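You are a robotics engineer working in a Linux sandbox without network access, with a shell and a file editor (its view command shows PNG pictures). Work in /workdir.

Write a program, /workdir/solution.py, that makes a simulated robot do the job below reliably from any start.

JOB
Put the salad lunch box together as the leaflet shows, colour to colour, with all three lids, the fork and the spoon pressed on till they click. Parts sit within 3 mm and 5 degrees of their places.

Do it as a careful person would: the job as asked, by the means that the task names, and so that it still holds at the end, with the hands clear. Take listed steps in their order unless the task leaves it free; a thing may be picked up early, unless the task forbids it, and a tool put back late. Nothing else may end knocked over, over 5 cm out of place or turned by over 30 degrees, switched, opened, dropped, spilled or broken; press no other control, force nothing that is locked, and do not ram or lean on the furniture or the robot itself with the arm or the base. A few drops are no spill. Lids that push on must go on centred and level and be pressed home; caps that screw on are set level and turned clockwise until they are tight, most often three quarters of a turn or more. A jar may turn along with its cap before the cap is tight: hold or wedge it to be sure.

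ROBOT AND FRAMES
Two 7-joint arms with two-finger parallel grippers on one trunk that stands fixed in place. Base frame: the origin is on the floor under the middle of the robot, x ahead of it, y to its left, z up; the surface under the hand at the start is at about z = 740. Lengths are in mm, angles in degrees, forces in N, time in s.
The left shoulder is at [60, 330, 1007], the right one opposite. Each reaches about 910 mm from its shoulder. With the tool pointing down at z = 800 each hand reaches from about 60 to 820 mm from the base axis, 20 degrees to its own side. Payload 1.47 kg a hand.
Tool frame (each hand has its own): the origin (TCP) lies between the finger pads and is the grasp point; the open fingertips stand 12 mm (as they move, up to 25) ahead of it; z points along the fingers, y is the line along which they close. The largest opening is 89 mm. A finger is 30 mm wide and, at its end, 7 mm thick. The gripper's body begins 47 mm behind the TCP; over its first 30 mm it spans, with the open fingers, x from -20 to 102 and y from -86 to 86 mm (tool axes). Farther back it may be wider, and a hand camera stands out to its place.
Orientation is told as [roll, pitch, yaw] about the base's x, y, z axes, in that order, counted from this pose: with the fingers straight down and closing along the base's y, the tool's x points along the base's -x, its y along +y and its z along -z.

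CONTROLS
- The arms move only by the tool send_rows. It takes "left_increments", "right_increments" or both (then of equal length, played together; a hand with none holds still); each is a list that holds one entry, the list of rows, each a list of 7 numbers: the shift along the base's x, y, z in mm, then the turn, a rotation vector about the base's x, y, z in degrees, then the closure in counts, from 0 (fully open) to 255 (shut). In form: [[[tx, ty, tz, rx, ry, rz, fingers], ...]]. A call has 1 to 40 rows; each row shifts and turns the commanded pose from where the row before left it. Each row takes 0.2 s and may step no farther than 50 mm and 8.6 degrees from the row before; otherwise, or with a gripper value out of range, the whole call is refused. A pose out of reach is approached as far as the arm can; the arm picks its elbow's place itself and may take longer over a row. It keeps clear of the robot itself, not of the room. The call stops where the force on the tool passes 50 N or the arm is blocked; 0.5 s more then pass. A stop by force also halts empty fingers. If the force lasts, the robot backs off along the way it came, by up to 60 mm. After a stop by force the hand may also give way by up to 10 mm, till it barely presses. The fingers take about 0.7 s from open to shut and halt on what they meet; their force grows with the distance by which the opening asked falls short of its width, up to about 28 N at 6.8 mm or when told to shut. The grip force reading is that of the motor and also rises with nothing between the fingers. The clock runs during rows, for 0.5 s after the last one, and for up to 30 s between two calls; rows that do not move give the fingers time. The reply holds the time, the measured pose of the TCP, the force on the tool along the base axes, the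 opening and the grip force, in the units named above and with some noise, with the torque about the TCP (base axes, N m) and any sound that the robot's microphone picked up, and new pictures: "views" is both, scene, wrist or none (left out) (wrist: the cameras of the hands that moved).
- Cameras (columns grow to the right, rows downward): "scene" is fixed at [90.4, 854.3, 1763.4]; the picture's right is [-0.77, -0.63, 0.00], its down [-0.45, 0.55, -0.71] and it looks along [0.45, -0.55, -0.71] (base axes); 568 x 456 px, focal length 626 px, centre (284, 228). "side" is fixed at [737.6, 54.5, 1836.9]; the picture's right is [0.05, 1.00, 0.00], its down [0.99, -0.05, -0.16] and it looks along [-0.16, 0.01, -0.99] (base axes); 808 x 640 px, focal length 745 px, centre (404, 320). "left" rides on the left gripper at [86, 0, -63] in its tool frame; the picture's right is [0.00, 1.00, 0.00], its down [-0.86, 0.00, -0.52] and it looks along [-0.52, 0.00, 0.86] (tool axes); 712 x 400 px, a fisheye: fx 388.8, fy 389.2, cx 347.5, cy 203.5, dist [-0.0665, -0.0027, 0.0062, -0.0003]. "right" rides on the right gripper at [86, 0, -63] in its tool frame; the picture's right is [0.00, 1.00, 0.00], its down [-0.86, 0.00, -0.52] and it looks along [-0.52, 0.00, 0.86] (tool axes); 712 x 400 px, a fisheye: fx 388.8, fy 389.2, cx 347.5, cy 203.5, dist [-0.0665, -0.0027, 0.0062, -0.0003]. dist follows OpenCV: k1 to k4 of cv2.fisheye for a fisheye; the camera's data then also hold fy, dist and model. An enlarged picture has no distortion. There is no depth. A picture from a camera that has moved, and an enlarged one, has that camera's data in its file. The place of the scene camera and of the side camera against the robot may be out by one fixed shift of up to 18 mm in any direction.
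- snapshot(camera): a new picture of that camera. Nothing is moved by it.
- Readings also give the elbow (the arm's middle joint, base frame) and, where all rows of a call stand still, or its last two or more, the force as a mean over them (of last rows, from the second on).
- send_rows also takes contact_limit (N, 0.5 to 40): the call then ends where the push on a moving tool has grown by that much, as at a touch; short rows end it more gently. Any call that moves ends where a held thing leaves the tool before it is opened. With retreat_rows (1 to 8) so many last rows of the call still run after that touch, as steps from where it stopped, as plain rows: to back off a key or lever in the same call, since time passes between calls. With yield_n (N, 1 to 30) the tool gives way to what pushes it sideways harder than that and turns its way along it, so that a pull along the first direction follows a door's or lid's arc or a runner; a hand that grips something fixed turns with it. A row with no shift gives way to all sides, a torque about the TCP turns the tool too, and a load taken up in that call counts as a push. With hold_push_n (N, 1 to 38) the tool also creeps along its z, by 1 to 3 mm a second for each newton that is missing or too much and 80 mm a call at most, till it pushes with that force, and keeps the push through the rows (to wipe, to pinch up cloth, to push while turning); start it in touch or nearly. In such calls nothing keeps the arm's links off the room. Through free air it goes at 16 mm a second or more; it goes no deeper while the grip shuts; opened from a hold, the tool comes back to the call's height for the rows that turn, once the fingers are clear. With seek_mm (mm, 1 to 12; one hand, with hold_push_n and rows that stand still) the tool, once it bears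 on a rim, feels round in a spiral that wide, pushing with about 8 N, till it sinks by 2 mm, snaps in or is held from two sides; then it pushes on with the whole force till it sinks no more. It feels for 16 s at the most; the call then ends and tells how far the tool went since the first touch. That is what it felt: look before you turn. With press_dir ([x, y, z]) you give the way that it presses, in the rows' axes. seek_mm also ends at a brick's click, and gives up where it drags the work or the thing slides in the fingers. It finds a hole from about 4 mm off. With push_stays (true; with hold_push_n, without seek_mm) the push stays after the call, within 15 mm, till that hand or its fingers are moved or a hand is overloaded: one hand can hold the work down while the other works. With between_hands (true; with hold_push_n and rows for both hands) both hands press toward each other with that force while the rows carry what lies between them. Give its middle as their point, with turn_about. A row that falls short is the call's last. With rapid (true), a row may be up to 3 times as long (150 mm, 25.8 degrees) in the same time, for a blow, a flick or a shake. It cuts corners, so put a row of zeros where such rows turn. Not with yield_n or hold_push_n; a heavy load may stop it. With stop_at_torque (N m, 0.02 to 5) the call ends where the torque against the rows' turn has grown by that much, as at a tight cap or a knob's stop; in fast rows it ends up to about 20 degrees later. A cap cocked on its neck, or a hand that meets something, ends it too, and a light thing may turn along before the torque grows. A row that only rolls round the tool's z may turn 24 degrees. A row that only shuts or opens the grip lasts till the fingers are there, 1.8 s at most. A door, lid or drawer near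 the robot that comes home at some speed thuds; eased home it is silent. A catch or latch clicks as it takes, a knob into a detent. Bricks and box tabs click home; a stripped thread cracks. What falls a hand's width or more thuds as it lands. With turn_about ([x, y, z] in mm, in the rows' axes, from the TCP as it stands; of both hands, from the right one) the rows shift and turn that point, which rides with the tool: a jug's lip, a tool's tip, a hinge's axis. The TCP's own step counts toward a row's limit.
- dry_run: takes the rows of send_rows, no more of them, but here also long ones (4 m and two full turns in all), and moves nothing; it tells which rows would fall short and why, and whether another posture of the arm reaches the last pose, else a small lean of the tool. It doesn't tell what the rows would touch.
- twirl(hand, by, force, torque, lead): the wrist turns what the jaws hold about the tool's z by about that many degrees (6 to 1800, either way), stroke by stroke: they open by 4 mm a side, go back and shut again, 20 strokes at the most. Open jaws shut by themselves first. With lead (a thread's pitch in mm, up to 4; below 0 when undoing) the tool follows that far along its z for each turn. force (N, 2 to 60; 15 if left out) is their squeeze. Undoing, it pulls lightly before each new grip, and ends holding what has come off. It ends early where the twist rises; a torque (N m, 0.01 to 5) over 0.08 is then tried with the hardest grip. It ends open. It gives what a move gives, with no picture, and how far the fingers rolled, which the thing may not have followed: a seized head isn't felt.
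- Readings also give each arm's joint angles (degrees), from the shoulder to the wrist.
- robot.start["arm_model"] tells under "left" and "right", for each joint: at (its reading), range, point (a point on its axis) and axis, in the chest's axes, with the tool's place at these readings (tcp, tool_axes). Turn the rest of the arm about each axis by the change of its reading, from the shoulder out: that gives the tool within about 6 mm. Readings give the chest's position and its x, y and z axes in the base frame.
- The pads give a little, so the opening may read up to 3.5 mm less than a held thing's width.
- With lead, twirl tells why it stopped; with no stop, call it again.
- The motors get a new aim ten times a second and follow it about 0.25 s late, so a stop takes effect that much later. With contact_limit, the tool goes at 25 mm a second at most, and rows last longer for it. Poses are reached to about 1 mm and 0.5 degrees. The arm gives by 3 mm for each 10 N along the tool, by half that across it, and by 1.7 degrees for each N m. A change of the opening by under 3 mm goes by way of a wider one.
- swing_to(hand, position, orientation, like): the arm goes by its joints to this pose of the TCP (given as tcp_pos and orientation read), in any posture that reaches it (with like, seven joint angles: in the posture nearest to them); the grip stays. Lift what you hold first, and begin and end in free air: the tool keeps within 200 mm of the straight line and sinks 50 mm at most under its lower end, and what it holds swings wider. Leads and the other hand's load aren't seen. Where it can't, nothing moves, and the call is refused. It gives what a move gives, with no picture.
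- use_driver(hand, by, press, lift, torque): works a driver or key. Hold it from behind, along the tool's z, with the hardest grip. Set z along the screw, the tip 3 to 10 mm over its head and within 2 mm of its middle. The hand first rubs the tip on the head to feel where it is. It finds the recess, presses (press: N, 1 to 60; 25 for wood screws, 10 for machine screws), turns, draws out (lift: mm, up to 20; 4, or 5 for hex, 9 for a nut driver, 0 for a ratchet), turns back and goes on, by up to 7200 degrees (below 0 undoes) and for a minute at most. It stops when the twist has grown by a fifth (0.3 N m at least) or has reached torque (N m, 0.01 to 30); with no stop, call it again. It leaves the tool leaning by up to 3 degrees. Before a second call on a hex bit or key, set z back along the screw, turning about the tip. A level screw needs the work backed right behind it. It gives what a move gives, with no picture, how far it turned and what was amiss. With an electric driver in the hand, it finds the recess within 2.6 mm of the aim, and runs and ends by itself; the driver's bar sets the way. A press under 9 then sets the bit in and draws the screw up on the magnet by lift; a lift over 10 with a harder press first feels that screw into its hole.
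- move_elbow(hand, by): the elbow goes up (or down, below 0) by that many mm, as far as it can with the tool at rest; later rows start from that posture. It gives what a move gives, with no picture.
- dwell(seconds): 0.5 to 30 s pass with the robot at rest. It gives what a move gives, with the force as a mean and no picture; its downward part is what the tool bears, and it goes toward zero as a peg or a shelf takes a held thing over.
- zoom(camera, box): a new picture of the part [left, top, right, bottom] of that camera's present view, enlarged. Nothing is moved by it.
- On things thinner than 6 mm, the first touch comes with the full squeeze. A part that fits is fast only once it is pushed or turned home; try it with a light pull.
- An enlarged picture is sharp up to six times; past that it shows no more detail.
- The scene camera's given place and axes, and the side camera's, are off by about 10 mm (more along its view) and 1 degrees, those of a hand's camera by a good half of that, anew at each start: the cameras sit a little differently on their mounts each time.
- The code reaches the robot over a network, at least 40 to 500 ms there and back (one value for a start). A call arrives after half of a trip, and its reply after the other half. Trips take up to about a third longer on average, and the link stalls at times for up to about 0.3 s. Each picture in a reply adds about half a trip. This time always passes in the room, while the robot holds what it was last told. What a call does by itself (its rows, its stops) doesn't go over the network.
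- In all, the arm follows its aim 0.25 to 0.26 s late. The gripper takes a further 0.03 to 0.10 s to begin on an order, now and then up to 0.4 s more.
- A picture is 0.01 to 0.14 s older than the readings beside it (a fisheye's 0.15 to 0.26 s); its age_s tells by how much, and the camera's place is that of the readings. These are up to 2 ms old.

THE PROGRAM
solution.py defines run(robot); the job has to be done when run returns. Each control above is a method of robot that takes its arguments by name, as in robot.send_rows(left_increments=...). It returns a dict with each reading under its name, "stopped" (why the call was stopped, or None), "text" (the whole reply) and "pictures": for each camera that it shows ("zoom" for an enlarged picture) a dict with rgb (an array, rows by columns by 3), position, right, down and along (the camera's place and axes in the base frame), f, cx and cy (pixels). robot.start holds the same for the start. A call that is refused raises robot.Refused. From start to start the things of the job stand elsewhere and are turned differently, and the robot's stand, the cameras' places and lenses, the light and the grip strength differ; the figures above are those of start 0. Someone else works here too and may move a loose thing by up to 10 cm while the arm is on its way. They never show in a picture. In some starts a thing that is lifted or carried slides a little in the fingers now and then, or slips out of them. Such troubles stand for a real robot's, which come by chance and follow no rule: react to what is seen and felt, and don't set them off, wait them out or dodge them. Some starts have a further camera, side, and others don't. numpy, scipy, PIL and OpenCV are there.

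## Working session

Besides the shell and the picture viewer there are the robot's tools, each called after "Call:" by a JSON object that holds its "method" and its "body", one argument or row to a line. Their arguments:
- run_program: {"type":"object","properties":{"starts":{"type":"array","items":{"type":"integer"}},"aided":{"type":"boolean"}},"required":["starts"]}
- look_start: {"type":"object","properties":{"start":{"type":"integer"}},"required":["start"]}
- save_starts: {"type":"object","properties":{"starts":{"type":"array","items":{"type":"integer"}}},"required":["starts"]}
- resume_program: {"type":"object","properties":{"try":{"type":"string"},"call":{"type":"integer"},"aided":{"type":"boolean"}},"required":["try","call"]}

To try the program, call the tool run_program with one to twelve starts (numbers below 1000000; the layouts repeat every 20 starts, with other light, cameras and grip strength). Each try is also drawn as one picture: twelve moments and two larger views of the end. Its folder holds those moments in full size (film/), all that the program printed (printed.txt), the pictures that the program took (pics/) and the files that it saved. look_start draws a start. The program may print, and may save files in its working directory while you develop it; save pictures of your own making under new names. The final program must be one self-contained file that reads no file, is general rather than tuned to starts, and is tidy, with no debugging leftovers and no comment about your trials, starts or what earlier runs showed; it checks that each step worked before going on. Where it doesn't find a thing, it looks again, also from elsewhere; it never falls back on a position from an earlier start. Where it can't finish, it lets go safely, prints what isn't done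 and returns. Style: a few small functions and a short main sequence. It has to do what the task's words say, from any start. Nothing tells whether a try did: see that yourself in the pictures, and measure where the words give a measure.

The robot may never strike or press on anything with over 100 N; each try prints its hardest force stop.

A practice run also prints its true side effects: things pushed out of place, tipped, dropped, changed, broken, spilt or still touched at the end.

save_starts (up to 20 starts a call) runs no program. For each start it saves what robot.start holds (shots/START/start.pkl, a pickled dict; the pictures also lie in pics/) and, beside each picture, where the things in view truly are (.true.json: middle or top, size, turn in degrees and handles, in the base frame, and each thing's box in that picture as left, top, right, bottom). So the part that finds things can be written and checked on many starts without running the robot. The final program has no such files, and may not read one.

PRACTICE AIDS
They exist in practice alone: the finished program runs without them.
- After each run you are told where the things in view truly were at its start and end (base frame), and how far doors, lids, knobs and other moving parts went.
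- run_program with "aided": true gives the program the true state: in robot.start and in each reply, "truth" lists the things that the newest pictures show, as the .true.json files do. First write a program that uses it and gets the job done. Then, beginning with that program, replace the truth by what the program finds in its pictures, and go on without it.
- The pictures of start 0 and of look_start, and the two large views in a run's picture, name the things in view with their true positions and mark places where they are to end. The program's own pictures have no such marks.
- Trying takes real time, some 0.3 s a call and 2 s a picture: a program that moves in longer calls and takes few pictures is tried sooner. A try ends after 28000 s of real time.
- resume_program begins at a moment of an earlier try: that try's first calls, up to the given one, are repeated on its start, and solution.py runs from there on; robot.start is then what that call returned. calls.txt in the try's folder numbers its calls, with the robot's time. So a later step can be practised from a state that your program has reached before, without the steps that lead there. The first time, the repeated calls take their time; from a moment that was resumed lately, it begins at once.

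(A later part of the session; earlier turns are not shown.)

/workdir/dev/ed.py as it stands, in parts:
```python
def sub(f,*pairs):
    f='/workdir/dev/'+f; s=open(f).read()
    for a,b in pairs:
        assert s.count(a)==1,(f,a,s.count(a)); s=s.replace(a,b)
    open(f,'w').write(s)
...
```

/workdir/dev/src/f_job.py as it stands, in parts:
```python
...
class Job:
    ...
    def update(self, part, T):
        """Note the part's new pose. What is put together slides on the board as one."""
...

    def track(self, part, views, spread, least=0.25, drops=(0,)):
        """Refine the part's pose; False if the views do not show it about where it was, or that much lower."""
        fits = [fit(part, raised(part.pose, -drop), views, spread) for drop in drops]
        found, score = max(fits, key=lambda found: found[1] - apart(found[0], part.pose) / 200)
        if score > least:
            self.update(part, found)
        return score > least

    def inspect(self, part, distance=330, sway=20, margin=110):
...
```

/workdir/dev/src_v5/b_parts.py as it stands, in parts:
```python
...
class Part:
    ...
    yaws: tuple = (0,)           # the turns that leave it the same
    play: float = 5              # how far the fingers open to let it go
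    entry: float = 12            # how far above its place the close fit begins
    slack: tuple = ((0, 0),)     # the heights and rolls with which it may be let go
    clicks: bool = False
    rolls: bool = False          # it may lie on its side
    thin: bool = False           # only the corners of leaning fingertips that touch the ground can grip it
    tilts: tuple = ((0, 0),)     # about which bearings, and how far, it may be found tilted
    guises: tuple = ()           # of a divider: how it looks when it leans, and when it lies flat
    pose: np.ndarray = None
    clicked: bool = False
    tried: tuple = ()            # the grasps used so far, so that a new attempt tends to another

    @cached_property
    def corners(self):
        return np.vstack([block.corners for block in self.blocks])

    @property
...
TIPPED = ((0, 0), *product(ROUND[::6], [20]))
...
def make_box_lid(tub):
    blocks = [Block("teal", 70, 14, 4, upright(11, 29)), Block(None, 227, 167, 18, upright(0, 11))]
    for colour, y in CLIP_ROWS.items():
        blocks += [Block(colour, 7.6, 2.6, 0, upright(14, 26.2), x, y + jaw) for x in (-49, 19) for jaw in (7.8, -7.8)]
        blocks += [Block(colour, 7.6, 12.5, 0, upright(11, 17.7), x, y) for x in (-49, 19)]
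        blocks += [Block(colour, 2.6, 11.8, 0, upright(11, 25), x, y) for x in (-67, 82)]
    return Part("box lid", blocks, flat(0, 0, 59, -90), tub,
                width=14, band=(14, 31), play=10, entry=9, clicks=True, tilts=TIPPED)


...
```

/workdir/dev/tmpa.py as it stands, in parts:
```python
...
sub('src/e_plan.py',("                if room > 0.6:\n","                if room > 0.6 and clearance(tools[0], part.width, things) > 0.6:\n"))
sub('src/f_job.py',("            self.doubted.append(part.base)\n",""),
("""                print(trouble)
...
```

```bash
cd /workdir; cat dev/src/c_vision.py
```

```text
# ------------------------------------------------------------------ vision

WOOD = np.array([172, 124, 65])
COLOURS = {  # ranges of least and most hue, least and most saturation
    "red": [(-12, 11, 0.3, 1)], "orange": [(8, 25, 0.2, 1), (8, 29, 0.75, 1)],
    "yellow": [(38, 57, 0.25, 1), (33, 57, 0.8, 1)], "green": [(58, 105, 0.3, 1)], "teal": [(110, 192, 0.2, 1)],
    "blue": [(197, 235, 0.25, 1)], "purple": [(250, 348, 0.15, 1)], "pale": [(15, 70, 0, 0.58), (0, 360, 0, 0.2)],
    "white": [(0, 360, 0, 0.3)]}
# How far a part may have shifted along, and turned about, its x, y and z since it was last seen.
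ANYHOW = (8, 8, 8, 7, 7, 7)
ON_THE_BOARD = (5, 5, 0.01, 0.01, 0.01, 2)
WHERE_IT_LAY = (4, 4, 0.3, 0.3, 0.3, 3)
IN_ITS_STAND = (0.01, 3, 0.3, 0.3, 0.3, 1)
IN_ITS_PLACE = (3, 3, 3, 2, 2, 2)
IN_THE_HAND = (3, 0.3, 3, 0.3, 3, 0.3)


def white_balance(rgb):
    """The gains that give the wood in the picture its usual colour."""
    hue, saturation, value = cv2.split(cv2.cvtColor(rgb.astype(np.float32), cv2.COLOR_RGB2HSV))
    wood = (hue > 15) & (hue < 50) & (saturation > 0.35) & (value > 0.6 * np.median(value))
    return WOOD / np.median(rgb[wood], axis=0) if wood.mean() > 0.1 else np.ones(3)


class View:
    """An undistorted picture of a hand's camera, and where it was taken from."""

    def __init__(self, picture, position, mount, gains):
        self.raw, self.gains = picture["rgb"], np.float32(gains)
        self.tone = ((self.rgb + 25) * 100).astype(np.uint16)
        self.size = np.array(self.raw.shape[1::-1])
        self.f, self.centre = picture["f"], np.array([picture["cx"], picture["cy"]]) - 0.5
        self.given = pose(position)
        axes = np.transpose([picture[axis] for axis in ("right", "down", "along")])
        self.given[:3, :3] = Rotation.from_matrix(axes).as_matrix()
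        self.masks, self.clear = {}, np.pad(np.ones(self.size[::-1] - 10, np.uint8), 5)
        self.remount(mount)

    @property
    def rgb(self):
        return cv2.GaussianBlur(self.raw * self.gains, (0, 0), 0.8)

    def remount(self, mount):
        self.pose = self.given @ pose(mount[:3], mount[3:])

    def project(self, points):
        seen = (points - self.pose[:3, 3]) @ self.pose[:3, :3]
        return self.centre + self.f * seen[..., :2] / np.maximum(seen[..., 2:], 10)

    def at_height(self, pixels, z):
        rays = np.c_[(pixels - self.centre) / self.f, np.ones(len(pixels))] @ self.pose[:3, :3].T
        return self.pose[:3, 3] + rays * (z - self.pose[2, 3]) / np.minimum(rays[:, 2:], -0.05)

    def hide(self, points):
        """Disregard from now on what lies behind the hull of the points."""
        cv2.fillConvexPoly(self.clear, cv2.convexHull(self.project(points).astype(np.int32)), 0)

    def shows(self, pixels):
        column, row = np.clip(pixels, 0, self.size - 1).astype(int).T
        return self.clear[row, column] > 0

    def mask(self, colour):
        if colour not in self.masks:
            hue, saturation, value = cv2.split(cv2.cvtColor(self.rgb, cv2.COLOR_RGB2HSV))
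            found = np.any([((hue - low) % 360 < high - low) & (saturation >= least) & (saturation <= most)
                            for low, high, least, most in COLOURS[colour]], axis=0)
            self.masks[colour] = cv2.blur((found & (value > 22)) * np.uint8(255), (3, 3))
        return self.masks[colour]

    @cached_property
    def ridges(self):
        blue = self.rgb[..., 2]
        return blue > 1.25 * cv2.morphologyEx(blue, cv2.MORPH_OPEN, np.ones([int(self.f / 45)] * 2)) + 8

    def patches(self, colour):
        """Where the colour is; of the pale dividers, only their thin bright top edges."""
        found = (self.mask(colour) > 127) & (self.ridges if colour == "pale" else True)
        return cv2.morphologyEx(found * self.clear, cv2.MORPH_CLOSE, np.ones((3, 3)))

    def edges(self, colour, pixels, normals, reach):
        """The few likeliest edges on each normal: how far out they lie, and how likely they bound the colour."""
        steps = np.arange(-int(reach) - 3, int(reach) + 4)
        lines = pixels[:, None] + steps[:, None] * normals[:, None]
        tone = np.mean([sample(self.tone, lines + normals[:, None, ::-1] * (k, -k)) for k in (-2, 0, 2)], axis=0)
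        change, coloured = norm(np.gradient(tone, axis=1), axis=2), sample(self.mask(colour), lines) / 255
        contrast = norm(np.gradient(np.log(tone), axis=1), axis=2)[:, 3:-3]
        before, here, after = change[:, 2:-4], change[:, 3:-3], change[:, 4:-2]
        inside, outside = coloured[:, 1:-5], coloured[:, 6:]
        likely = (here > before) * (here >= after) * np.clip(contrast / 0.025 - 0.4, 0, 1)
        likely = likely * (0.3 + inside * (0.7 - 0.3 * outside)) * (0.7 + 0.3 * np.tanh(contrast / 0.1))
        offsets = steps[3:-3] + 0.5 * (before - after) / np.minimum(before - 2 * here + after, -1e-6)
        best = np.argsort(-likely, axis=1)[:, :4]
        return np.take_along_axis(offsets, best, 1), np.take_along_axis(likely, best, 1)


def sample(image, pixels):
    pixels = pixels.astype(np.float32)
    return cv2.remap(image, pixels[..., 0], pixels[..., 1], cv2.INTER_LINEAR, borderMode=cv2.BORDER_REPLICATE)


def outline(view, corners):
    """Evenly spaced points on the hull of the pixels, as weights of these, and their normals."""
    first = cv2.convexHull(corners.astype(np.float32), returnPoints=False)[:, 0]
    second = np.roll(first, -1)
    sides = corners[second] - corners[first]
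    lengths = norm(sides, axis=1) + 1e-9
    ends = np.cumsum(lengths)
    along = np.arange(1, ends[-1], max(5, np.sqrt(ends[-1]) / 4))
    side = np.searchsorted(ends, along)
    share = (ends[side] - along) / lengths[side]
    weights = np.zeros((len(along), len(corners)))
    weights[np.arange(len(along)), first[side]] = share
    weights[np.arange(len(along)), second[side]] += 1 - share
    shown = view.shows(weights @ corners)
    return weights[shown], (sides[side, ::-1] * (1, -1) / lengths[side, None])[shown]


def drawn(part, T, views, fully=False, overturned=False):
    """The corners of the part's outlines as the views would show them."""
    blocks = [block for block in part.blocks if block.colour and (fully or not block.faint)]
    return [(view, block.colour, view.project(apply(T, corners))) for view, block in product(views, blocks)
            for corners in (block.from_below if overturned else block.from_above)]


def probe(draw, x, doubt):
    """For points on the outlines of draw(x): how they move outward with x, and the edges near them.

    Points that few others move with, like those on a thin part's ends, count for more.
    """
    found = [(np.zeros((10, len(x))), np.zeros((10, 4)), np.zeros((10, 4)))]
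    for (view, colour, corners), *nudged in zip(draw(x), *map(draw, x + np.eye(len(x)) / 100)):
        weights, normals = outline(view, corners)
        if len(weights):
            slopes = np.transpose([100 * (weights @ (moved - corners) * normals).sum(1) for _, _, moved in nudged])
            reach = min(4 + 2 * doubt * norm(slopes, axis=1).max(), 150)
            found.append((slopes, *view.edges(colour, weights @ corners, normals, reach)))
    slopes, offsets, likely = map(np.vstack, zip(*found))
    rarity = (slopes @ inv(slopes.T @ slopes + len(slopes) * np.eye(len(x))) * slopes).sum(1, keepdims=True) + 1e-9
    rarity = np.clip(rarity / rarity.mean(), 0.5, 10)
    return slopes, offsets, likely * rarity / rarity.mean()


def adjust(draw, count):
    """So many numbers x, each of size 1 or so, for which draw(x) lies on the pictures' edges, and how well."""
    x, dice = np.zeros(count), np.random.default_rng(0)
    for doubt, tries in ((1, 40), (0.5, 20), (0.15, 5), (0.03, 1)):
        slopes, offsets, likely = probe(draw, x, doubt)
        steps = dice.normal(size=(tries, count)) * np.linspace(0, 1, tries)[:, None] ** 0.3 * doubt
        stiffness, squares = len(slopes) / 100, slopes[:, None] * slopes[..., None]
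        for blur in np.geomspace(0.5 * doubt, 0.005, 9):
            scale = 1.5 + blur * norm(slopes, axis=1, keepdims=True)
            hits = likely * np.exp(-np.minimum(((offsets - (steps @ slopes.T)[..., None]) / scale) ** 2, 30))
            weights, aims = hits.max(2) / scale.T ** 2, offsets[np.arange(len(offsets)), hits.argmax(2)]
            steps = np.linalg.solve(np.tensordot(weights, squares, 1) + stiffness * np.eye(count),
                                    (weights * aims @ slopes - stiffness * x)[..., None])[..., 0]
        scores = hits.max(2).mean(1)
        best = np.argmax(scores - 0.002 * norm(x + steps, axis=1) ** 2)
        x = x + steps[best]
    return x, scores[best]


def fit(part, T, views, spread, fully=False):
    """The pose near T at which the views show the part, and how well they agree."""
    pivot = flat(z=np.mean(part.band or 0))

    def moved(x):
        return T @ pivot @ pose(*np.reshape(x * spread, (2, 3))) @ inv(pivot)

    x, score = adjust(lambda x: drawn(part, moved(x), views, fully, tilt_of(T) > 135), 6)
    return moved(x), score


def guesses(part, views, ground):
    """Rough poses at that height, from the patches that have the part's colour and about its size."""
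    key = part.blocks[0]
    corners = np.vstack([block.corners for block in part.blocks if block.colour == key.colour])
    (width, length), height = sorted(np.ptp(corners, axis=0)[:2]), np.ptp(key.corners[:, 2])
    for view in views:
        blobs, _ = cv2.findContours(view.patches(key.colour), cv2.RETR_EXTERNAL, cv2.CHAIN_APPROX_NONE)
        for blob in [blob[:, 0] for blob in blobs if len(blob) > 60]:
            (x, y), sides, yaw = cv2.minAreaRect(np.float32(view.at_height(blob, ground + part.telltale)[:, :2]))
            if 0.7 * length < max(sides) < 1.25 * length + height and min(sides) > 0.6 * width and 200 < x < 900:
                yield flat(x, y, ground, yaw + 90 * ((sides[0] < sides[1]) != (key.length < key.width)))


def attitudes(part):
    """The ways in which a part may lie that look alike at a glance."""
    pivot = flat(z=part.telltale)
    return [pivot @ flat(yaw=heading + about) @ pose(turn=(tilt, 0, 0)) @ flat(yaw=-about) @ inv(pivot)
            for heading, (about, tilt) in product(part.headings, part.tilts)]


def filled(part, T, views):
    """The share of the borders of the part's tops that has their colours."""
    return np.mean([sample(view.patches(block.colour), view.project(apply(T, block.top(1.2)))[None]).mean()
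                    for view in views for block in part.blocks if block.colour])


def showing(part, T, views):
    """The few views that show most of the part."""
    shares = {view: view.shows(view.project(apply(T, part.blocks[0].corners))).mean() for view in views}
    return [view for view in sorted(views, key=shares.get)[-4:] if shares[view] > 0.6]


def sightings(part, views, rough):
    """The poses near the rough ones at which two or more of the views may show the part, each with a score."""
    tried = []
    for guess in rough:
        some = showing(part, guess, views)
        if len(some) > 1 and all(apart(guess, T) > 12 for T in tried):
            tried.append(guess)
            for way in attitudes(part):
                T, score = fit(part, guess @ way, some, ANYHOW, fully=True)
                if apply(T, part.corners)[:, 2].min() > TABLE - 8:
                    yield score * (0.4 + 0.6 * filled(part, T, some)), T @ FALLEN if part.thin else T


def likeliest(seen, least=0.27):
    """The pose with the best score, or None."""
    return max([*seen, (least, None)], key=lambda sighting: sighting[0])[1]
```

```bash
cd /workdir; cat dev/src/e_plan.py
```

```text
# ---------------------------------------------------------------- planning

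@dataclass
class Way:
    """How a hand meets a part that lies at, or is to come to, some pose."""
    cost: float
    arm: Arm
    grasp: np.ndarray   # the tool in the part's frame
    offset: np.ndarray  # the part as it is held there, in the frame of that pose
    opening: float


@dataclass
class Plan:
    pick: Way
    put: Way

    @property
    def cost(self):
        return self.pick.cost + self.put.cost


def cheapest(options):
    return min(filter(None, options), key=lambda option: option.cost, default=None)


@cache
def grasps(part):
    """The tool poses, in the part's frame, at which the pads cover its band, each with a cost."""
    found, leans = [], [lean for lean in range(-30, 81 if part.rolls else 61, 10) if lean or not part.thin]
    for lean, spot, heading in product(leans, np.array(part.spots), part.headings):
        T = tool_pose(0, lean)
        pad = apply(T, lattice((-14, 14), (0, 0), (-38, 0), 2) + (0, 0, tip_ahead(part.width)))
        lowest = pad[:, 2].min()
        middle = pad[pad[:, 2] < lowest + np.ptp(part.band), 0].mean()
        cost = max(lean, -3 * lean) / 5 + (lean / 15) ** 2 + abs(spot - part.spots[0]) @ (0.25, 0, 3)
        found.append((cost, flat(*spot + (0, 0, part.band[0] - lowest), heading) @ flat(-middle) @ T))
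    if part.rolls:
        reach = flat(z=10 - tip_ahead(part.width))
        found += [(60, flat(z=25) @ tool_pose(0, lean) @ reach) for lean in range(90, 271, 15)]
        found += [(80, flat(z=22) @ pose(turn=(roll, 0, 0)) @ reach) for roll in (90, -90)]
    return found


def clearance(T, opening, things):
    points = apply(T, hand_points(opening))
    return min((thing.distance(points) for thing in things), default=100)


def near(things, T, within=200):
    return [thing for thing in things if thing.distance(T[None, :3, 3]) < within]


def best_way(arm, part, grasp, path, things, openings, slack=((0, 0),), yaws=None, cost=0):
    """The best way within reach, and clear of the things, to have the part at the poses of the path."""
    best, things = None, near(things, path[0])
    for (lift, roll), yaw, (rank, opening) in product(slack, yaws or part.yaws, enumerate(openings)):
        edge = abs(np.sin(np.radians(roll))) * part.width / 2
        offset = flat(z=lift + edge, yaw=yaw) @ pose(turn=(roll, 0, 0))
        tools = [at @ offset @ grasp for at in path]
        above = max(CARRY_HEIGHT - path[0][2, 3], 30)
        if tilt_of(tools[0]) > 105 and all(map(arm.reaches, tools + [raised(tools[0], above)])):
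            effort = cost + lift + abs(roll) + 5 * rank + arm.strain(tools[0])
            if best is None or effort < best.cost:
                room = min(clearance(T, opening, things) for T in tools)
                if room > 0.6 and clearance(tools[0], part.width, things) > 0.6:
                    best = cheapest([best, Way(effort + 12 / room, arm, grasp, offset, opening)])
    return best


def ways_to_put(arms, part, path, things, slack=((0, 0),)):
    ways = [best_way(arm, part, grasp, path, things, [part.width + part.play], slack,
                     cost=cost + 4 * sum(grasp is other for other in part.tried) ** 2)
            for (cost, grasp), arm in product(grasps(part), arms)]
    return sorted(filter(None, ways), key=lambda way: way.cost)


def way_to_pick(part, at, put, things):
    across = max(0, -put.arm.side * (at[1, 3] - part.place[1, 3]) - 100)
    return best_way(put.arm, part, put.grasp, [at], things, (part.width + 22, part.width + 8), cost=across / 5)


def best_plan(part, at, puts, things):
    """The best way to take the part from that pose and end with one of the puts, or None."""
    best = None
    for put in puts:
        if best is None or put.cost < best.cost:
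            pick = way_to_pick(part, at, put, things)
            best = cheapest([best, pick and Plan(pick, put)])
    return best


def gaps(part, T, things):
    """How far the part would be from each of the things at that pose."""
    low, high = part.corners.min(0), part.corners.max(0)
    footprint = apply(T, lattice((low[0], high[0]), (low[1], high[1]), (0, 0), 8))
    return np.array([thing.distance(footprint) for thing in things])


def levelled(part, T):
    """The pose without the slight tilt that is only noise; a lying part with its y level."""
    pivot = flat(z=np.mean(part.band or 0))
    if tilt_of(T) < (12 if part.plate else 4.5):
        return flat(*(T @ pivot)[:3, 3], bearing(T[:3, 0])) @ inv(pivot)
    return T @ flat(yaw=bearing(T[2])) if part.yaws == ROUND else T


def misfit(part):
    """How far the part is beside and above its place, and by how many degrees it is turned."""
    error = inv(part.place) @ part.pose
    turned = tilt_of(error) if part.yaws == ROUND else min(norm(turn_of(error @ flat(yaw=y))) for y in part.yaws)
    return norm(error[:2, 3]), error[2, 3], turned
```

```bash
cd /workdir/dev; cp -r src src_v6; python3 - <<'PY'
from ed import sub
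sub('src/b_parts.py',
 ("    guises: tuple = ()           # of a divider: how it looks when it leans, and when it lies flat\n",
  "    guises: tuple = ()           # of a divider: how it looks when it leans, and when it lies flat\n"
  "    least: float = 0.25          # the share of its outline that has to show where it is expected\n"),
 ("                width=14, band=(14, 31), play=10, entry=9, clicks=True, tilts=TIPPED)",
  "                width=14, band=(14, 31), play=10, entry=9, clicks=True, tilts=TIPPED, least=0.21)"))
sub('src/f_job.py',
 ("def track(self, part, views, spread, least=0.25, drops=(0,)):", "def track(self, part, views, spread, least=None, drops=(0,)):"),
 ("""        if score > least:
            self.update(part, found)
        return score > least
""", """        seen = score > (least or part.least)
        if seen:
            self.update(part, found)
        return seen
"""))
PY
./build.sh; cp ../solution.py solution_041.py; grep -n "least" ../solution.py
```

```text
 1293  7413 60379 ../solution.py
123:        """The least distance of the points from the block and from what it may stand on."""
155:    least: float = 0.25          # the share of its outline that has to show where it is expected
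268:                width=14, band=(14, 31), play=10, entry=9, clicks=True, tilts=TIPPED, least=0.21)
295:COLOURS = {  # ranges of least and most hue, least and most saturation
356:            found = np.any([((hue - low) % 360 < high - low) & (saturation >= least) & (saturation <= most)
357:                            for low, high, least, most in COLOURS[colour]], axis=0)
509:def likeliest(seen, least=0.27):
511:    return max([*seen, (least, None)], key=lambda sighting: sighting[0])[1]
919:            if likeliest(seen, least=0.42) is not None:
926:    def track(self, part, views, spread, least=None, drops=(0,)):
930:        seen = score > (least or part.least)
960:        if not self.track(part, views, IN_ITS_PLACE, least=0.3):
1050:        if not self.track(part.base, views, ON_THE_BOARD, least=0.18):
1188:        least = np.minimum(gaps(part, part.pose, others) - 0.5, 15)
1194:                if abs(self.board.distance(ahead)) > 6 or any(gaps(part, T, others) < least):
```

Call:
{"method": "run_program", "body": {
  "starts": [240,241,242,243,244,245,246,247,248,249]
}}

```text
start 240: the program ran to its end; ended at 1294 s after 650 calls; force stops 0; side effects: none; picture: runs/041_start240/film.png
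truly, at the start (base frame, mm): freezer pack middle [752.0, 282.0, 761.0], turned 0.0 degrees; freezer pack middle [735.0, 384.0, 761.0], turned -160.0 degrees; drain grid middle [557.0, 412.0, 765.0], turned 34.0 degrees; long divider middle [729.0, -50.0, 778.0], turned -90.0 degrees; short divider middle [717.0, 477.0, 778.0], turned 0.0 degrees; dressing pot middle [447.0, 238.0, 762.0], turned -23.0 degrees; crouton pot middle [602.0, 228.0, 774.0], turned 104.0 degrees; dressing lid middle [429.0, 72.0, 747.0], turned 62.0 degrees; crouton lid middle [461.0, -18.0, 747.0], turned 59.0 degrees; lunch box lid middle [667.0, -286.0, 767.0], turned 152.0 degrees; lunch fork middle [529.0, 149.0, 764.0], turned -90.0 degrees; lunch spoon middle [529.0, -31.0, 764.0], turned -90.0 degrees; lunch board middle [667.0, 112.0, 759.0], turned -90.0 degrees
truly, at the end (base frame, mm): freezer pack middle [696.0, 154.0, 765.0], turned -90.0 degrees; freezer pack middle [762.0, 155.0, 765.0], turned 90.0 degrees; drain grid middle [730.0, 154.0, 787.0], turned -90.0 degrees; long divider middle [730.0, 83.0, 782.0], turned -90.0 degrees; short divider middle [729.0, 45.0, 782.0], turned 180.0 degrees; dressing pot middle [690.0, 45.0, 778.0], turned -54.0 degrees; crouton pot middle [769.0, 44.0, 778.0], turned 84.0 degrees; dressing lid middle [690.0, 45.0, 797.0], turned 53.0 degrees; crouton lid middle [769.0, 44.0, 797.0], turned 37.0 degrees; lunch box lid middle [730.0, 112.0, 827.0], turned -90.0 degrees; lunch fork middle [684.0, 104.0, 833.0], turned -90.0 degrees; lunch spoon middle [776.0, 104.0, 833.0], turned -90.0 degrees; red striped towel middle [655.0, 731.0, 759.0], its own corners [[630.0, 819.0, 753.0], [564.0, 699.0, 741.0], [642.0, 623.0, 742.0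], [829.0, 771.0, 742.0]], 31% lying open; green napkin middle [400.0, 783.0, 760.0], its own corners [[421.0, 768.0, 740.0], [383.0, 662.0, 741.0], [446.0, 743.0, 751.0], [382.0, 927.0, 741.0]], 18% lying open

start 241: the program ran to its end; ended at 999 s after 637 calls; force stops 0; side effects: none; picture: runs/041_start241/film.png
truly, at the start (base frame, mm): freezer pack middle [702.0, 282.0, 761.0], turned 0.0 degrees; freezer pack middle [644.0, 366.0, 761.0], turned 161.0 degrees; drain grid middle [445.0, 333.0, 765.0], turned 103.0 degrees; long divider middle [679.0, -50.0, 778.0], turned -90.0 degrees; short divider middle [667.0, 477.0, 778.0], turned 0.0 degrees; dressing pot middle [546.0, 507.0, 774.0], turned -35.0 degrees; crouton pot middle [393.0, 148.0, 762.0], turned 64.0 degrees; dressing lid middle [384.0, -51.0, 747.0], turned -84.0 degrees; crouton lid middle [542.0, 169.0, 759.0], turned 75.0 degrees; lunch box lid middle [642.0, -208.0, 767.0], turned 0.0 degrees; lunch fork middle [479.0, 149.0, 764.0], turned -90.0 degrees; lunch spoon middle [479.0, -31.0, 764.0], turned -90.0 degrees; lunch board middle [617.0, 112.0, 759.0], turned -90.0 degrees; lunch tub middle [677.0, 112.0, 785.0], turned -90.0 degrees
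truly, at the end (base frame, mm): freezer pack middle [644.0, 154.0, 765.0], turned -90.0 degrees; freezer pack middle [711.0, 153.0, 765.0], turned 90.0 degrees; drain grid middle [678.0, 155.0, 787.0], turned -90.0 degrees; long divider middle [677.0, 83.0, 782.0], turned -90.0 degrees; short divider middle [677.0, 45.0, 782.0], turned -180.0 degrees; dressing pot middle [638.0, 45.0, 778.0], turned -99.0 degrees; crouton pot middle [717.0, 45.0, 778.0], turned 162.0 degrees; dressing lid middle [638.0, 45.0, 797.0], turned -77.0 degrees; crouton lid middle [717.0, 45.0, 797.0], turned 45.0 degrees; lunch box lid middle [678.0, 112.0, 827.0], turned -90.0 degrees; lunch fork middle [632.0, 104.0, 833.0], turned -90.0 degrees; lunch spoon middle [724.0, 104.0, 833.0], turned -90.0 degrees; red striped towel middle [605.0, 732.0, 759.0], its own corners [[580.0, 819.0, 753.0], [514.0, 699.0, 741.0], [592.0, 623.0, 742.0], [779.0, 771.0, 742.0]], 31% lying open; green napkin middle [350.0, 783.0, 760.0], its own corners [[371.0, 768.0, 740.0], [333.0, 662.0, 741.0], [396.0, 743.0, 751.0], [332.0, 927.0, 741.0]], 18% lying open

start 242: the program ran to its end; ended at 978 s after 614 calls; force stops 0; side effects: none; picture: runs/041_start242/film.png
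truly, at the start (base frame, mm): freezer pack middle [702.0, 282.0, 761.0], turned 0.0 degrees; freezer pack middle [702.0, 364.0, 761.0], turned 0.0 degrees; drain grid middle [539.0, 474.0, 765.0], turned -19.0 degrees; long divider middle [679.0, -50.0, 778.0], turned -90.0 degrees; short divider middle [667.0, 477.0, 778.0], turned 0.0 degrees; dressing pot middle [710.0, 432.0, 774.0], turned -167.0 degrees; crouton pot middle [428.0, 159.0, 762.0], turned -81.0 degrees; dressing lid middle [388.0, 43.0, 747.0], turned -38.0 degrees; crouton lid middle [484.0, 293.0, 759.0], turned 159.0 degrees; lunch box lid middle [623.0, -281.0, 767.0], turned 146.0 degrees; lunch fork middle [479.0, 149.0, 764.0], turned -90.0 degrees; lunch spoon middle [479.0, -31.0, 764.0], turned -90.0 degrees; lunch board middle [617.0, 112.0, 759.0], turned -90.0 degrees; lunch tub middle [677.0, 112.0, 785.0], turned -90.0 degrees
truly, at the end (base frame, mm): freezer pack middle [644.0, 155.0, 765.0], turned -90.0 degrees; freezer pack middle [711.0, 155.0, 765.0], turned -89.0 degrees; drain grid middle [679.0, 155.0, 787.0], turned -90.0 degrees; long divider middle [678.0, 83.0, 782.0], turned -90.0 degrees; short divider middle [678.0, 45.0, 782.0], turned 180.0 degrees; dressing pot middle [638.0, 45.0, 778.0], turned 143.0 degrees; crouton pot middle [718.0, 45.0, 778.0], turned 153.0 degrees; dressing lid middle [638.0, 45.0, 797.0], turned -41.0 degrees; crouton lid middle [718.0, 45.0, 797.0], turned -169.0 degrees; lunch box lid middle [678.0, 112.0, 827.0], turned -90.0 degrees; lunch fork middle [632.0, 104.0, 833.0], turned -90.0 degrees; lunch spoon middle [724.0, 104.0, 833.0], turned -90.0 degrees; red striped towel middle [605.0, 732.0, 759.0], its own corners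 [[580.0, 819.0, 753.0], [514.0, 699.0, 741.0], [592.0, 623.0, 742.0], [779.0, 771.0, 742.0]], 31% lying open; green napkin middle [350.0, 783.0, 760.0], its own corners [[371.0, 768.0, 740.0], [333.0, 662.0, 741.0], [396.0, 743.0, 751.0], [332.0, 927.0, 741.0]], 18% lying open

start 243: the program ran to its end; ended at 1354 s after 776 calls; force stops 0; side effects: none; picture: runs/041_start243/film.png
truly, at the start (base frame, mm): freezer pack middle [702.0, 182.0, 761.0], turned 0.0 degrees; freezer pack middle [702.0, 264.0, 761.0], turned 0.0 degrees; drain grid middle [506.0, 327.0, 765.0], turned -175.0 degrees; long divider middle [679.0, -150.0, 778.0], turned -90.0 degrees; short divider middle [667.0, 377.0, 778.0], turned 0.0 degrees; dressing pot middle [409.0, -89.0, 762.0], turned 54.0 degrees; crouton pot middle [412.0, 109.0, 762.0], turned 28.0 degrees; dressing lid middle [549.0, 157.0, 759.0], turned -4.0 degrees; crouton lid middle [542.0, -88.0, 759.0], turned -90.0 degrees; lunch box lid middle [632.0, -347.0, 767.0], turned -32.0 degrees; lunch fork middle [479.0, 49.0, 764.0], turned -90.0 degrees; lunch spoon middle [479.0, -131.0, 764.0], turned -90.0 degrees; lunch board middle [617.0, 12.0, 759.0], turned -90.0 degrees; lunch tub middle [677.0, 12.0, 785.0], turned -90.0 degrees
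truly, at the end (base frame, mm): freezer pack middle [644.0, 54.0, 765.0], turned -90.0 degrees; freezer pack middle [711.0, 53.0, 765.0], turned -90.0 degrees; drain grid middle [679.0, 56.0, 787.0], turned 90.0 degrees; long divider middle [678.0, -18.0, 782.0], turned -90.0 degrees; short divider middle [678.0, -56.0, 782.0], turned 179.0 degrees; dressing pot middle [638.0, -55.0, 778.0], turned 57.0 degrees; crouton pot middle [718.0, -56.0, 778.0], turned -75.0 degrees; dressing lid middle [638.0, -55.0, 797.0], turned -36.0 degrees; crouton lid middle [718.0, -56.0, 797.0], turned -70.0 degrees; lunch box lid middle [678.0, 12.0, 827.0], turned -90.0 degrees; lunch fork middle [632.0, 4.0, 833.0], turned -90.0 degrees; lunch spoon middle [724.0, 4.0, 833.0], turned -90.0 degrees; red striped towel middle [605.0, 632.0, 759.0], its own corners [[580.0, 719.0, 753.0], [514.0, 599.0, 741.0], [592.0, 523.0, 742.0], [778.0, 671.0, 742.0]], 31% lying open; green napkin middle [350.0, 683.0, 760.0], its own corners [[371.0, 668.0, 740.0], [333.0, 562.0, 741.0], [396.0, 643.0, 751.0], [332.0, 827.0, 741.0]], 18% lying open
the freezer pack is not in the hand
the fork is not in the hand

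start 244: the program ran to its end; ended at 1028 s after 661 calls; force stops 0; side effects: none; picture: runs/041_start244/film.png
truly, at the start (base frame, mm): freezer pack middle [727.0, 291.0, 761.0], turned 6.0 degrees; freezer pack middle [752.0, 364.0, 761.0], turned 0.0 degrees; drain grid middle [565.0, 406.0, 765.0], turned 141.0 degrees; long divider middle [729.0, -50.0, 778.0], turned -90.0 degrees; short divider middle [717.0, 477.0, 778.0], turned 0.0 degrees; dressing pot middle [583.0, 189.0, 774.0], turned 111.0 degrees; crouton pot middle [468.0, 248.0, 762.0], turned -61.0 degrees; dressing lid middle [445.0, 19.0, 747.0], turned -128.0 degrees; crouton lid middle [457.0, -66.0, 747.0], turned -85.0 degrees; lunch box lid middle [639.0, -282.0, 767.0], turned 160.0 degrees; lunch fork middle [529.0, 149.0, 764.0], turned -90.0 degrees; lunch spoon middle [529.0, -31.0, 764.0], turned -90.0 degrees; lunch board middle [667.0, 112.0, 759.0], turned -90.0 degrees
truly, at the end (base frame, mm): freezer pack middle [761.0, 154.0, 765.0], turned -90.0 degrees; freezer pack middle [694.0, 153.0, 765.0], turned -90.0 degrees; drain grid middle [729.0, 154.0, 787.0], turned 90.0 degrees; long divider middle [729.0, 83.0, 782.0], turned -90.0 degrees; short divider middle [728.0, 45.0, 782.0], turned 179.0 degrees; dressing pot middle [688.0, 44.0, 778.0], turned 79.0 degrees; crouton pot middle [768.0, 44.0, 778.0], turned 9.0 degrees; dressing lid middle [688.0, 44.0, 797.0], turned -132.0 degrees; crouton lid middle [768.0, 44.0, 797.0], turned -101.0 degrees; lunch box lid middle [728.0, 112.0, 827.0], turned -90.0 degrees; lunch fork middle [682.0, 105.0, 833.0], turned -90.0 degrees; lunch spoon middle [774.0, 105.0, 833.0], turned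 -90.0 degrees; red striped towel middle [655.0, 731.0, 759.0], its own corners [[630.0, 819.0, 753.0], [564.0, 699.0, 741.0], [642.0, 623.0, 742.0], [829.0, 771.0, 742.0]], 31% lying open; green napkin middle [400.0, 783.0, 760.0], its own corners [[421.0, 768.0, 740.0], [383.0, 662.0, 741.0], [446.0, 743.0, 751.0], [382.0, 927.0, 741.0]], 18% lying open

start 245: the program ran to its end; ended at 1098 s after 643 calls; force stops 0; side effects: none; picture: runs/041_start245/film.png
truly, at the start (base frame, mm): freezer pack middle [702.0, 132.0, 761.0], turned 0.0 degrees; freezer pack middle [736.0, 249.0, 761.0], turned 78.0 degrees; drain grid middle [488.0, 284.0, 765.0], turned -49.0 degrees; long divider middle [679.0, -200.0, 778.0], turned -90.0 degrees; short divider middle [667.0, 327.0, 778.0], turned 0.0 degrees; dressing pot middle [545.0, -134.0, 774.0], turned 112.0 degrees; crouton pot middle [551.0, 72.0, 774.0], turned 7.0 degrees; dressing lid middle [417.0, -155.0, 747.0], turned -178.0 degrees; crouton lid middle [390.0, 51.0, 747.0], turned 109.0 degrees; lunch box lid middle [641.0, -444.0, 767.0], turned 170.0 degrees; lunch fork middle [479.0, -1.0, 764.0], turned -90.0 degrees; lunch spoon middle [479.0, -181.0, 764.0], turned -90.0 degrees; lunch board middle [617.0, -38.0, 759.0], turned -90.0 degrees; lunch tub middle [677.0, -38.0, 785.0], turned -90.0 degrees
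truly, at the end (base frame, mm): freezer pack middle [711.0, 3.0, 765.0], turned -90.0 degrees; freezer pack middle [644.0, 3.0, 765.0], turned -90.0 degrees; drain grid middle [677.0, 5.0, 787.0], turned -90.0 degrees; long divider middle [678.0, -67.0, 782.0], turned -90.0 degrees; short divider middle [678.0, -105.0, 782.0], turned 0.0 degrees; dressing pot middle [638.0, -106.0, 778.0], turned 141.0 degrees; crouton pot middle [718.0, -106.0, 778.0], turned -11.0 degrees; dressing lid middle [638.0, -106.0, 797.0], turned -145.0 degrees; crouton lid middle [718.0, -106.0, 797.0], turned -148.0 degrees; lunch box lid middle [678.0, -38.0, 827.0], turned -90.0 degrees; lunch fork middle [632.0, -46.0, 833.0], turned -90.0 degrees; lunch spoon middle [724.0, -45.0, 833.0], turned -90.0 degrees; red striped towel middle [605.0, 582.0, 759.0], its own corners [[580.0, 669.0, 753.0], [514.0, 549.0, 741.0], [592.0, 473.0, 742.0], [778.0, 621.0, 742.0]], 31% lying open; green napkin middle [350.0, 633.0, 760.0], its own corners [[371.0, 618.0, 740.0], [333.0, 512.0, 741.0], [396.0, 593.0, 751.0], [332.0, 777.0, 741.0]], 18% lying open
the crouton lid is no longer where it was

start 246: the program ran to its end; ended at 1154 s after 713 calls; force stops 0; side effects: none; picture: runs/041_start246/film.png
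truly, at the start (base frame, mm): freezer pack middle [752.0, 282.0, 761.0], turned 0.0 degrees; freezer pack middle [752.0, 364.0, 761.0], turned 0.0 degrees; drain grid middle [592.0, 479.0, 765.0], turned 69.0 degrees; long divider middle [729.0, -53.0, 778.0], turned -90.0 degrees; short divider middle [717.0, 477.0, 778.0], turned 0.0 degrees; dressing pot middle [484.0, 293.0, 768.0], turned 68.0 degrees; crouton pot middle [444.0, 193.0, 762.0], turned 7.0 degrees; dressing lid middle [592.0, 97.0, 759.0], turned -90.0 degrees; crouton lid middle [592.0, 12.0, 759.0], turned -90.0 degrees; lunch box lid middle [707.0, -224.0, 767.0], turned 68.0 degrees; lunch fork middle [529.0, 149.0, 764.0], turned -90.0 degrees; lunch spoon middle [529.0, -31.0, 764.0], turned -90.0 degrees
truly, at the end (base frame, mm): freezer pack middle [762.0, 154.0, 765.0], turned -90.0 degrees; freezer pack middle [695.0, 154.0, 765.0], turned -90.0 degrees; drain grid middle [729.0, 156.0, 787.0], turned -90.0 degrees; long divider middle [728.0, 83.0, 782.0], turned -90.0 degrees; short divider middle [728.0, 45.0, 782.0], turned 180.0 degrees; dressing pot middle [688.0, 44.0, 778.0], turned -70.0 degrees; crouton pot middle [768.0, 44.0, 778.0], turned -94.0 degrees; dressing lid middle [688.0, 44.0, 797.0], turned -101.0 degrees; crouton lid middle [768.0, 44.0, 797.0], turned -104.0 degrees; lunch box lid middle [728.0, 112.0, 827.0], turned -90.0 degrees; lunch fork middle [683.0, 104.0, 833.0], turned -90.0 degrees; lunch spoon middle [774.0, 104.0, 833.0], turned -90.0 degrees; red striped towel middle [655.0, 731.0, 759.0], its own corners [[630.0, 819.0, 753.0], [564.0, 699.0, 741.0], [642.0, 623.0, 742.0], [829.0, 771.0, 742.0]], 31% lying open; green napkin middle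 [400.0, 783.0, 760.0], its own corners [[421.0, 768.0, 740.0], [383.0, 662.0, 741.0], [446.0, 743.0, 751.0], [382.0, 927.0, 741.0]], 18% lying open
the freezer pack is no longer where it was
the freezer pack is not in the hand

start 247: the program ran to its end; ended at 1269 s after 653 calls; force stops 0; side effects: none; picture: runs/041_start247/film.png
truly, at the start (base frame, mm): freezer pack middle [722.0, 292.0, 761.0], turned -87.0 degrees; freezer pack middle [643.0, 544.0, 761.0], turned -118.0 degrees; drain grid middle [512.0, 376.0, 765.0], turned -87.0 degrees; long divider middle [729.0, -50.0, 778.0], turned -90.0 degrees; short divider middle [717.0, 477.0, 778.0], turned 0.0 degrees; dressing pot middle [473.0, 253.0, 762.0], turned -105.0 degrees; crouton pot middle [606.0, 87.0, 774.0], turned 10.0 degrees; dressing lid middle [471.0, 136.0, 747.0], turned 67.0 degrees; crouton lid middle [455.0, -11.0, 747.0], turned -7.0 degrees; lunch box lid middle [621.0, -265.0, 767.0], turned -86.0 degrees; lunch fork middle [529.0, 149.0, 764.0], turned -90.0 degrees; lunch spoon middle [529.0, -31.0, 764.0], turned -90.0 degrees; lunch board middle [667.0, 112.0, 759.0], turned -90.0 degrees; lunch tub middle [727.0, 112.0, 785.0], turned -90.0 degrees
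truly, at the end (base frame, mm): freezer pack middle [763.0, 153.0, 765.0], turned -90.0 degrees; freezer pack middle [696.0, 154.0, 765.0], turned 90.0 degrees; drain grid middle [730.0, 154.0, 787.0], turned 90.0 degrees; long divider middle [730.0, 83.0, 782.0], turned -90.0 degrees; short divider middle [730.0, 45.0, 782.0], turned 180.0 degrees; dressing pot middle [689.0, 44.0, 778.0], turned -137.0 degrees; crouton pot middle [769.0, 44.0, 778.0], turned 2.0 degrees; dressing lid middle [689.0, 44.0, 797.0], turned 34.0 degrees; crouton lid middle [769.0, 44.0, 797.0], turned -11.0 degrees; lunch box lid middle [729.0, 112.0, 827.0], turned -90.0 degrees; lunch fork middle [683.0, 104.0, 833.0], turned -90.0 degrees; lunch spoon middle [775.0, 104.0, 833.0], turned -90.0 degrees; red striped towel middle [655.0, 731.0, 759.0], its own corners [[630.0, 819.0, 753.0], [564.0, 699.0, 741.0], [642.0, 623.0, 742.0], [829.0, 771.0, 742.0]], 31% lying open; green napkin middle [400.0, 783.0, 760.0], its own corners [[421.0, 768.0, 740.0], [383.0, 662.0, 741.0], [446.0, 743.0, 751.0], [382.0, 927.0, 741.0]], 18% lying open

start 248: the program ran to its end; ended at 1464 s after 801 calls; force stops 0; side effects: none; picture: runs/041_start248/film.png
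truly, at the start (base frame, mm): freezer pack middle [695.0, 254.0, 761.0], turned 52.0 degrees; freezer pack middle [544.0, 255.0, 761.0], turned -16.0 degrees; drain grid middle [553.0, 447.0, 765.0], turned -75.0 degrees; long divider middle [679.0, -100.0, 778.0], turned -90.0 degrees; short divider middle [667.0, 427.0, 778.0], turned 0.0 degrees; dressing pot middle [407.0, 236.0, 762.0], turned -169.0 degrees; crouton pot middle [406.0, -86.0, 762.0], turned -37.0 degrees; dressing lid middle [560.0, -92.0, 759.0], turned 176.0 degrees; crouton lid middle [470.0, -204.0, 759.0], turned -163.0 degrees; lunch box lid middle [646.0, -353.0, 767.0], turned -70.0 degrees; lunch fork middle [479.0, 99.0, 764.0], turned -90.0 degrees; lunch spoon middle [479.0, -81.0, 764.0], turned -90.0 degrees; lunch board middle [617.0, 62.0, 759.0], turned -90.0 degrees; lunch tub middle [677.0, 62.0, 785.0], turned -90.0 degrees
truly, at the end (base frame, mm): freezer pack middle [643.0, 103.0, 765.0], turned -90.0 degrees; freezer pack middle [710.0, 103.0, 765.0], turned -90.0 degrees; drain grid middle [679.0, 105.0, 787.0], turned -90.0 degrees; long divider middle [677.0, 34.0, 782.0], turned -90.0 degrees; short divider middle [677.0, -4.0, 782.0], turned 180.0 degrees; dressing pot middle [638.0, -4.0, 778.0], turned 144.0 degrees; crouton pot middle [717.0, -5.0, 778.0], turned -33.0 degrees; dressing lid middle [638.0, -4.0, 797.0], turned -164.0 degrees; crouton lid middle [717.0, -5.0, 797.0], turned 146.0 degrees; lunch box lid middle [677.0, 62.0, 827.0], turned -90.0 degrees; lunch fork middle [631.0, 55.0, 833.0], turned -90.0 degrees; lunch spoon middle [723.0, 55.0, 833.0], turned -90.0 degrees; red striped towel middle [605.0, 682.0, 759.0], its own corners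 [[580.0, 769.0, 753.0], [514.0, 649.0, 741.0], [592.0, 573.0, 742.0], [778.0, 721.0, 742.0]], 31% lying open; green napkin middle [350.0, 733.0, 760.0], its own corners [[371.0, 718.0, 740.0], [333.0, 612.0, 741.0], [396.0, 693.0, 751.0], [332.0, 877.0, 741.0]], 18% lying open
the freezer pack is not in the hand
the crouton pot is not in the hand
the dressing pot is no longer where it was
the box lid is not in the hand
the fork is not in the hand

start 249: the program ran to its end; ended at 1170 s after 675 calls; force stops 0; side effects: none; picture: runs/041_start249/film.png
truly, at the start (base frame, mm): freezer pack middle [752.0, 182.0, 761.0], turned 0.0 degrees; freezer pack middle [752.0, 264.0, 761.0], turned 0.0 degrees; drain grid middle [526.0, 324.0, 765.0], turned -10.0 degrees; long divider middle [729.0, -150.0, 778.0], turned -90.0 degrees; short divider middle [717.0, 377.0, 778.0], turned 0.0 degrees; dressing pot middle [660.0, 323.0, 774.0], turned 177.0 degrees; crouton pot middle [724.0, -208.0, 774.0], turned -60.0 degrees; dressing lid middle [478.0, 184.0, 753.0], turned 163.0 degrees; crouton lid middle [435.0, -39.0, 747.0], turned 140.0 degrees; lunch box lid middle [697.0, -390.0, 767.0], turned 12.0 degrees; lunch fork middle [529.0, 49.0, 764.0], turned -90.0 degrees; lunch spoon middle [529.0, -131.0, 764.0], turned -90.0 degrees; lunch board middle [667.0, 12.0, 759.0], turned -90.0 degrees; lunch tub middle [727.0, 12.0, 785.0], turned -90.0 degrees
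truly, at the end (base frame, mm): freezer pack middle [694.0, 53.0, 765.0], turned -90.0 degrees; freezer pack middle [761.0, 54.0, 765.0], turned -90.0 degrees; drain grid middle [727.0, 55.0, 787.0], turned -90.0 degrees; long divider middle [728.0, -17.0, 782.0], turned -90.0 degrees; short divider middle [728.0, -55.0, 782.0], turned 180.0 degrees; dressing pot middle [688.0, -56.0, 778.0], turned 145.0 degrees; crouton pot middle [768.0, -56.0, 778.0], turned -37.0 degrees; dressing lid middle [688.0, -56.0, 797.0], turned -106.0 degrees; crouton lid middle [768.0, -56.0, 797.0], turned -162.0 degrees; lunch box lid middle [728.0, 12.0, 827.0], turned -90.0 degrees; lunch fork middle [682.0, 4.0, 833.0], turned -90.0 degrees; lunch spoon middle [774.0, 4.0, 833.0], turned -90.0 degrees; red striped towel middle [655.0, 631.0, 759.0], its own corners [[630.0, 719.0, 753.0], [564.0, 599.0, 741.0], [642.0, 523.0, 742.0], [828.0, 671.0, 742.0]], 31% lying open; green napkin middle [400.0, 683.0, 760.0], its own corners [[421.0, 668.0, 740.0], [383.0, 562.0, 741.0], [446.0, 643.0, 751.0], [382.0, 827.0, 741.0]], 18% lying open
```

View /workdir/runs/041_start248/film.png

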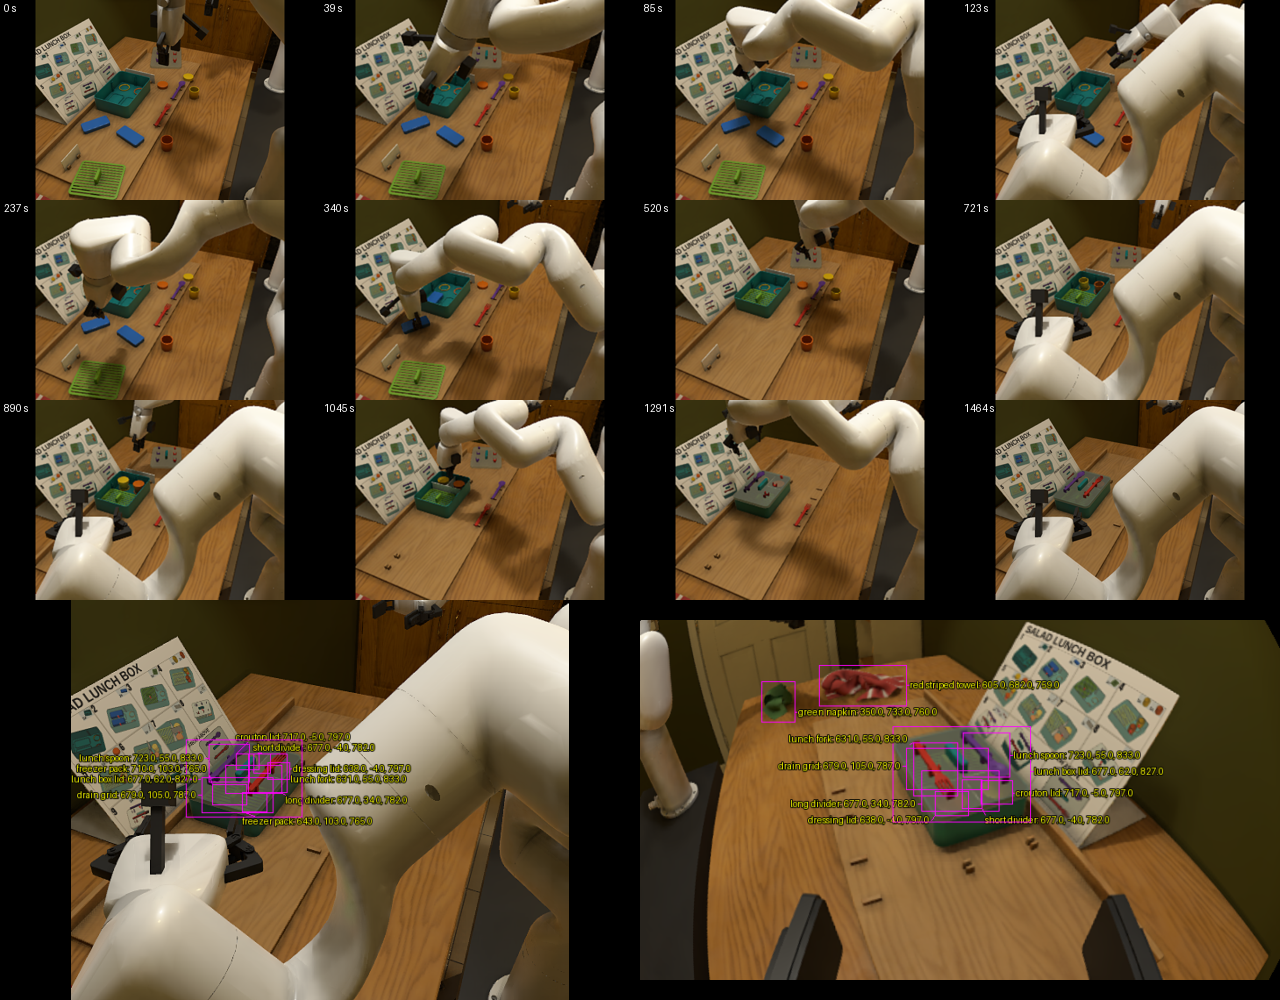

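```bash
cd /workdir; ls runs/041_start248 runs/041_start248/film; head -c 1500 runs/041_start248/calls.txt; echo; for d in runs/041_*; do echo $d $(grep -ciE "click|snap" $d/calls.txt) $(grep -ci "thud" $d/calls.txt); done
```

```text
runs/041_start248:
calls.txt
film
film.png
pics
printed.txt
solution.py

runs/041_start248/film:
00_0s.png
01_39s.png
02_85s.png
03_123s.png
04_237s.png
05_340s.png
06_520s.png
07_721s.png
08_890s.png
09_1045s.png
10_1291s.png
11_1464s.png
1 3.4 s swing_to
2 4.5 s send_rows
3 8.4 s swing_to
4 9.5 s send_rows
5 9.8 s zoom
6 12.4 s swing_to
7 14.4 s send_rows
8 14.7 s zoom
9 16.7 s swing_to
10 18.0 s send_rows
11 18.2 s zoom
12 20.2 s swing_to
13 21.4 s send_rows
14 21.7 s zoom
15 23.7 s swing_to
16 24.9 s send_rows
17 25.1 s zoom
18 27.7 s swing_to
19 29.7 s send_rows
20 30.0 s zoom
21 31.8 s swing_to
22 32.9 s send_rows
23 34.9 s swing_to
24 36.1 s send_rows
25 36.4 s zoom
26 39.0 s swing_to
27 41.0 s send_rows
28 41.3 s zoom
29 43.4 s swing_to
30 44.6 s send_rows
31 44.9 s zoom
32 46.8 s swing_to
33 48.0 s send_rows
34 48.3 s zoom
35 50.2 s swing_to
36 51.4 s send_rows
37 51.7 s zoom
38 54.4 s swing_to
39 56.3 s send_rows
40 56.6 s zoom
41 61.6 s send_rows
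42 65.1 s swing_to
43 66.3 s send_rows
44 67.3 s send_rows
45 69.9 s swing_to
46 71.1 s send_rows
47 71.4 s zoom
48 74.8 s swing_to
49 76.0 s send_rows
50 76.3 s zoom
51 78.9 s swing_to
52 80.1 s send_rows
53 80.4 s zoom
54 83.8 s swing_to
55 85.0 s send_rows
56 85.2 s zoom
57 87.5 s swing_to
58 88.7 s send_rows
59 89.0 s zoom
60 90.6 s send_rows
61 94.3 s swing_to
62 95.5 s send_rows
63 95.8 s zoom
64 96.9 s send_rows
65 102.3 s swing_to
66 103.5 s send_rows
67 103.8 s zoom
68 107.2 s swing_to
69 108.4 s send_rows
70 108.6 s zoom
71 111.3 s swing_to
72 112.6 s send_rows
73 112.9 s zoom
74 116.2 s swing_to
75 117.4 s send_rows
76 117.7 s zoom
77 120.2 s swing_to
78 121.4 s send_rows
79 121.7 s zoom
80 123.4 s send_rows
81 127.0 s swing_to
82 128.2 s send_row
runs/041_start240 0 0
runs/041_start241 0 0
runs/041_start242 0 0
runs/041_start243 0 0
runs/041_start244 0 0
runs/041_start245 0 0
runs/041_start246 0 0
runs/041_start247 0 0
runs/041_start248 0 0
runs/041_start249 0 0
```

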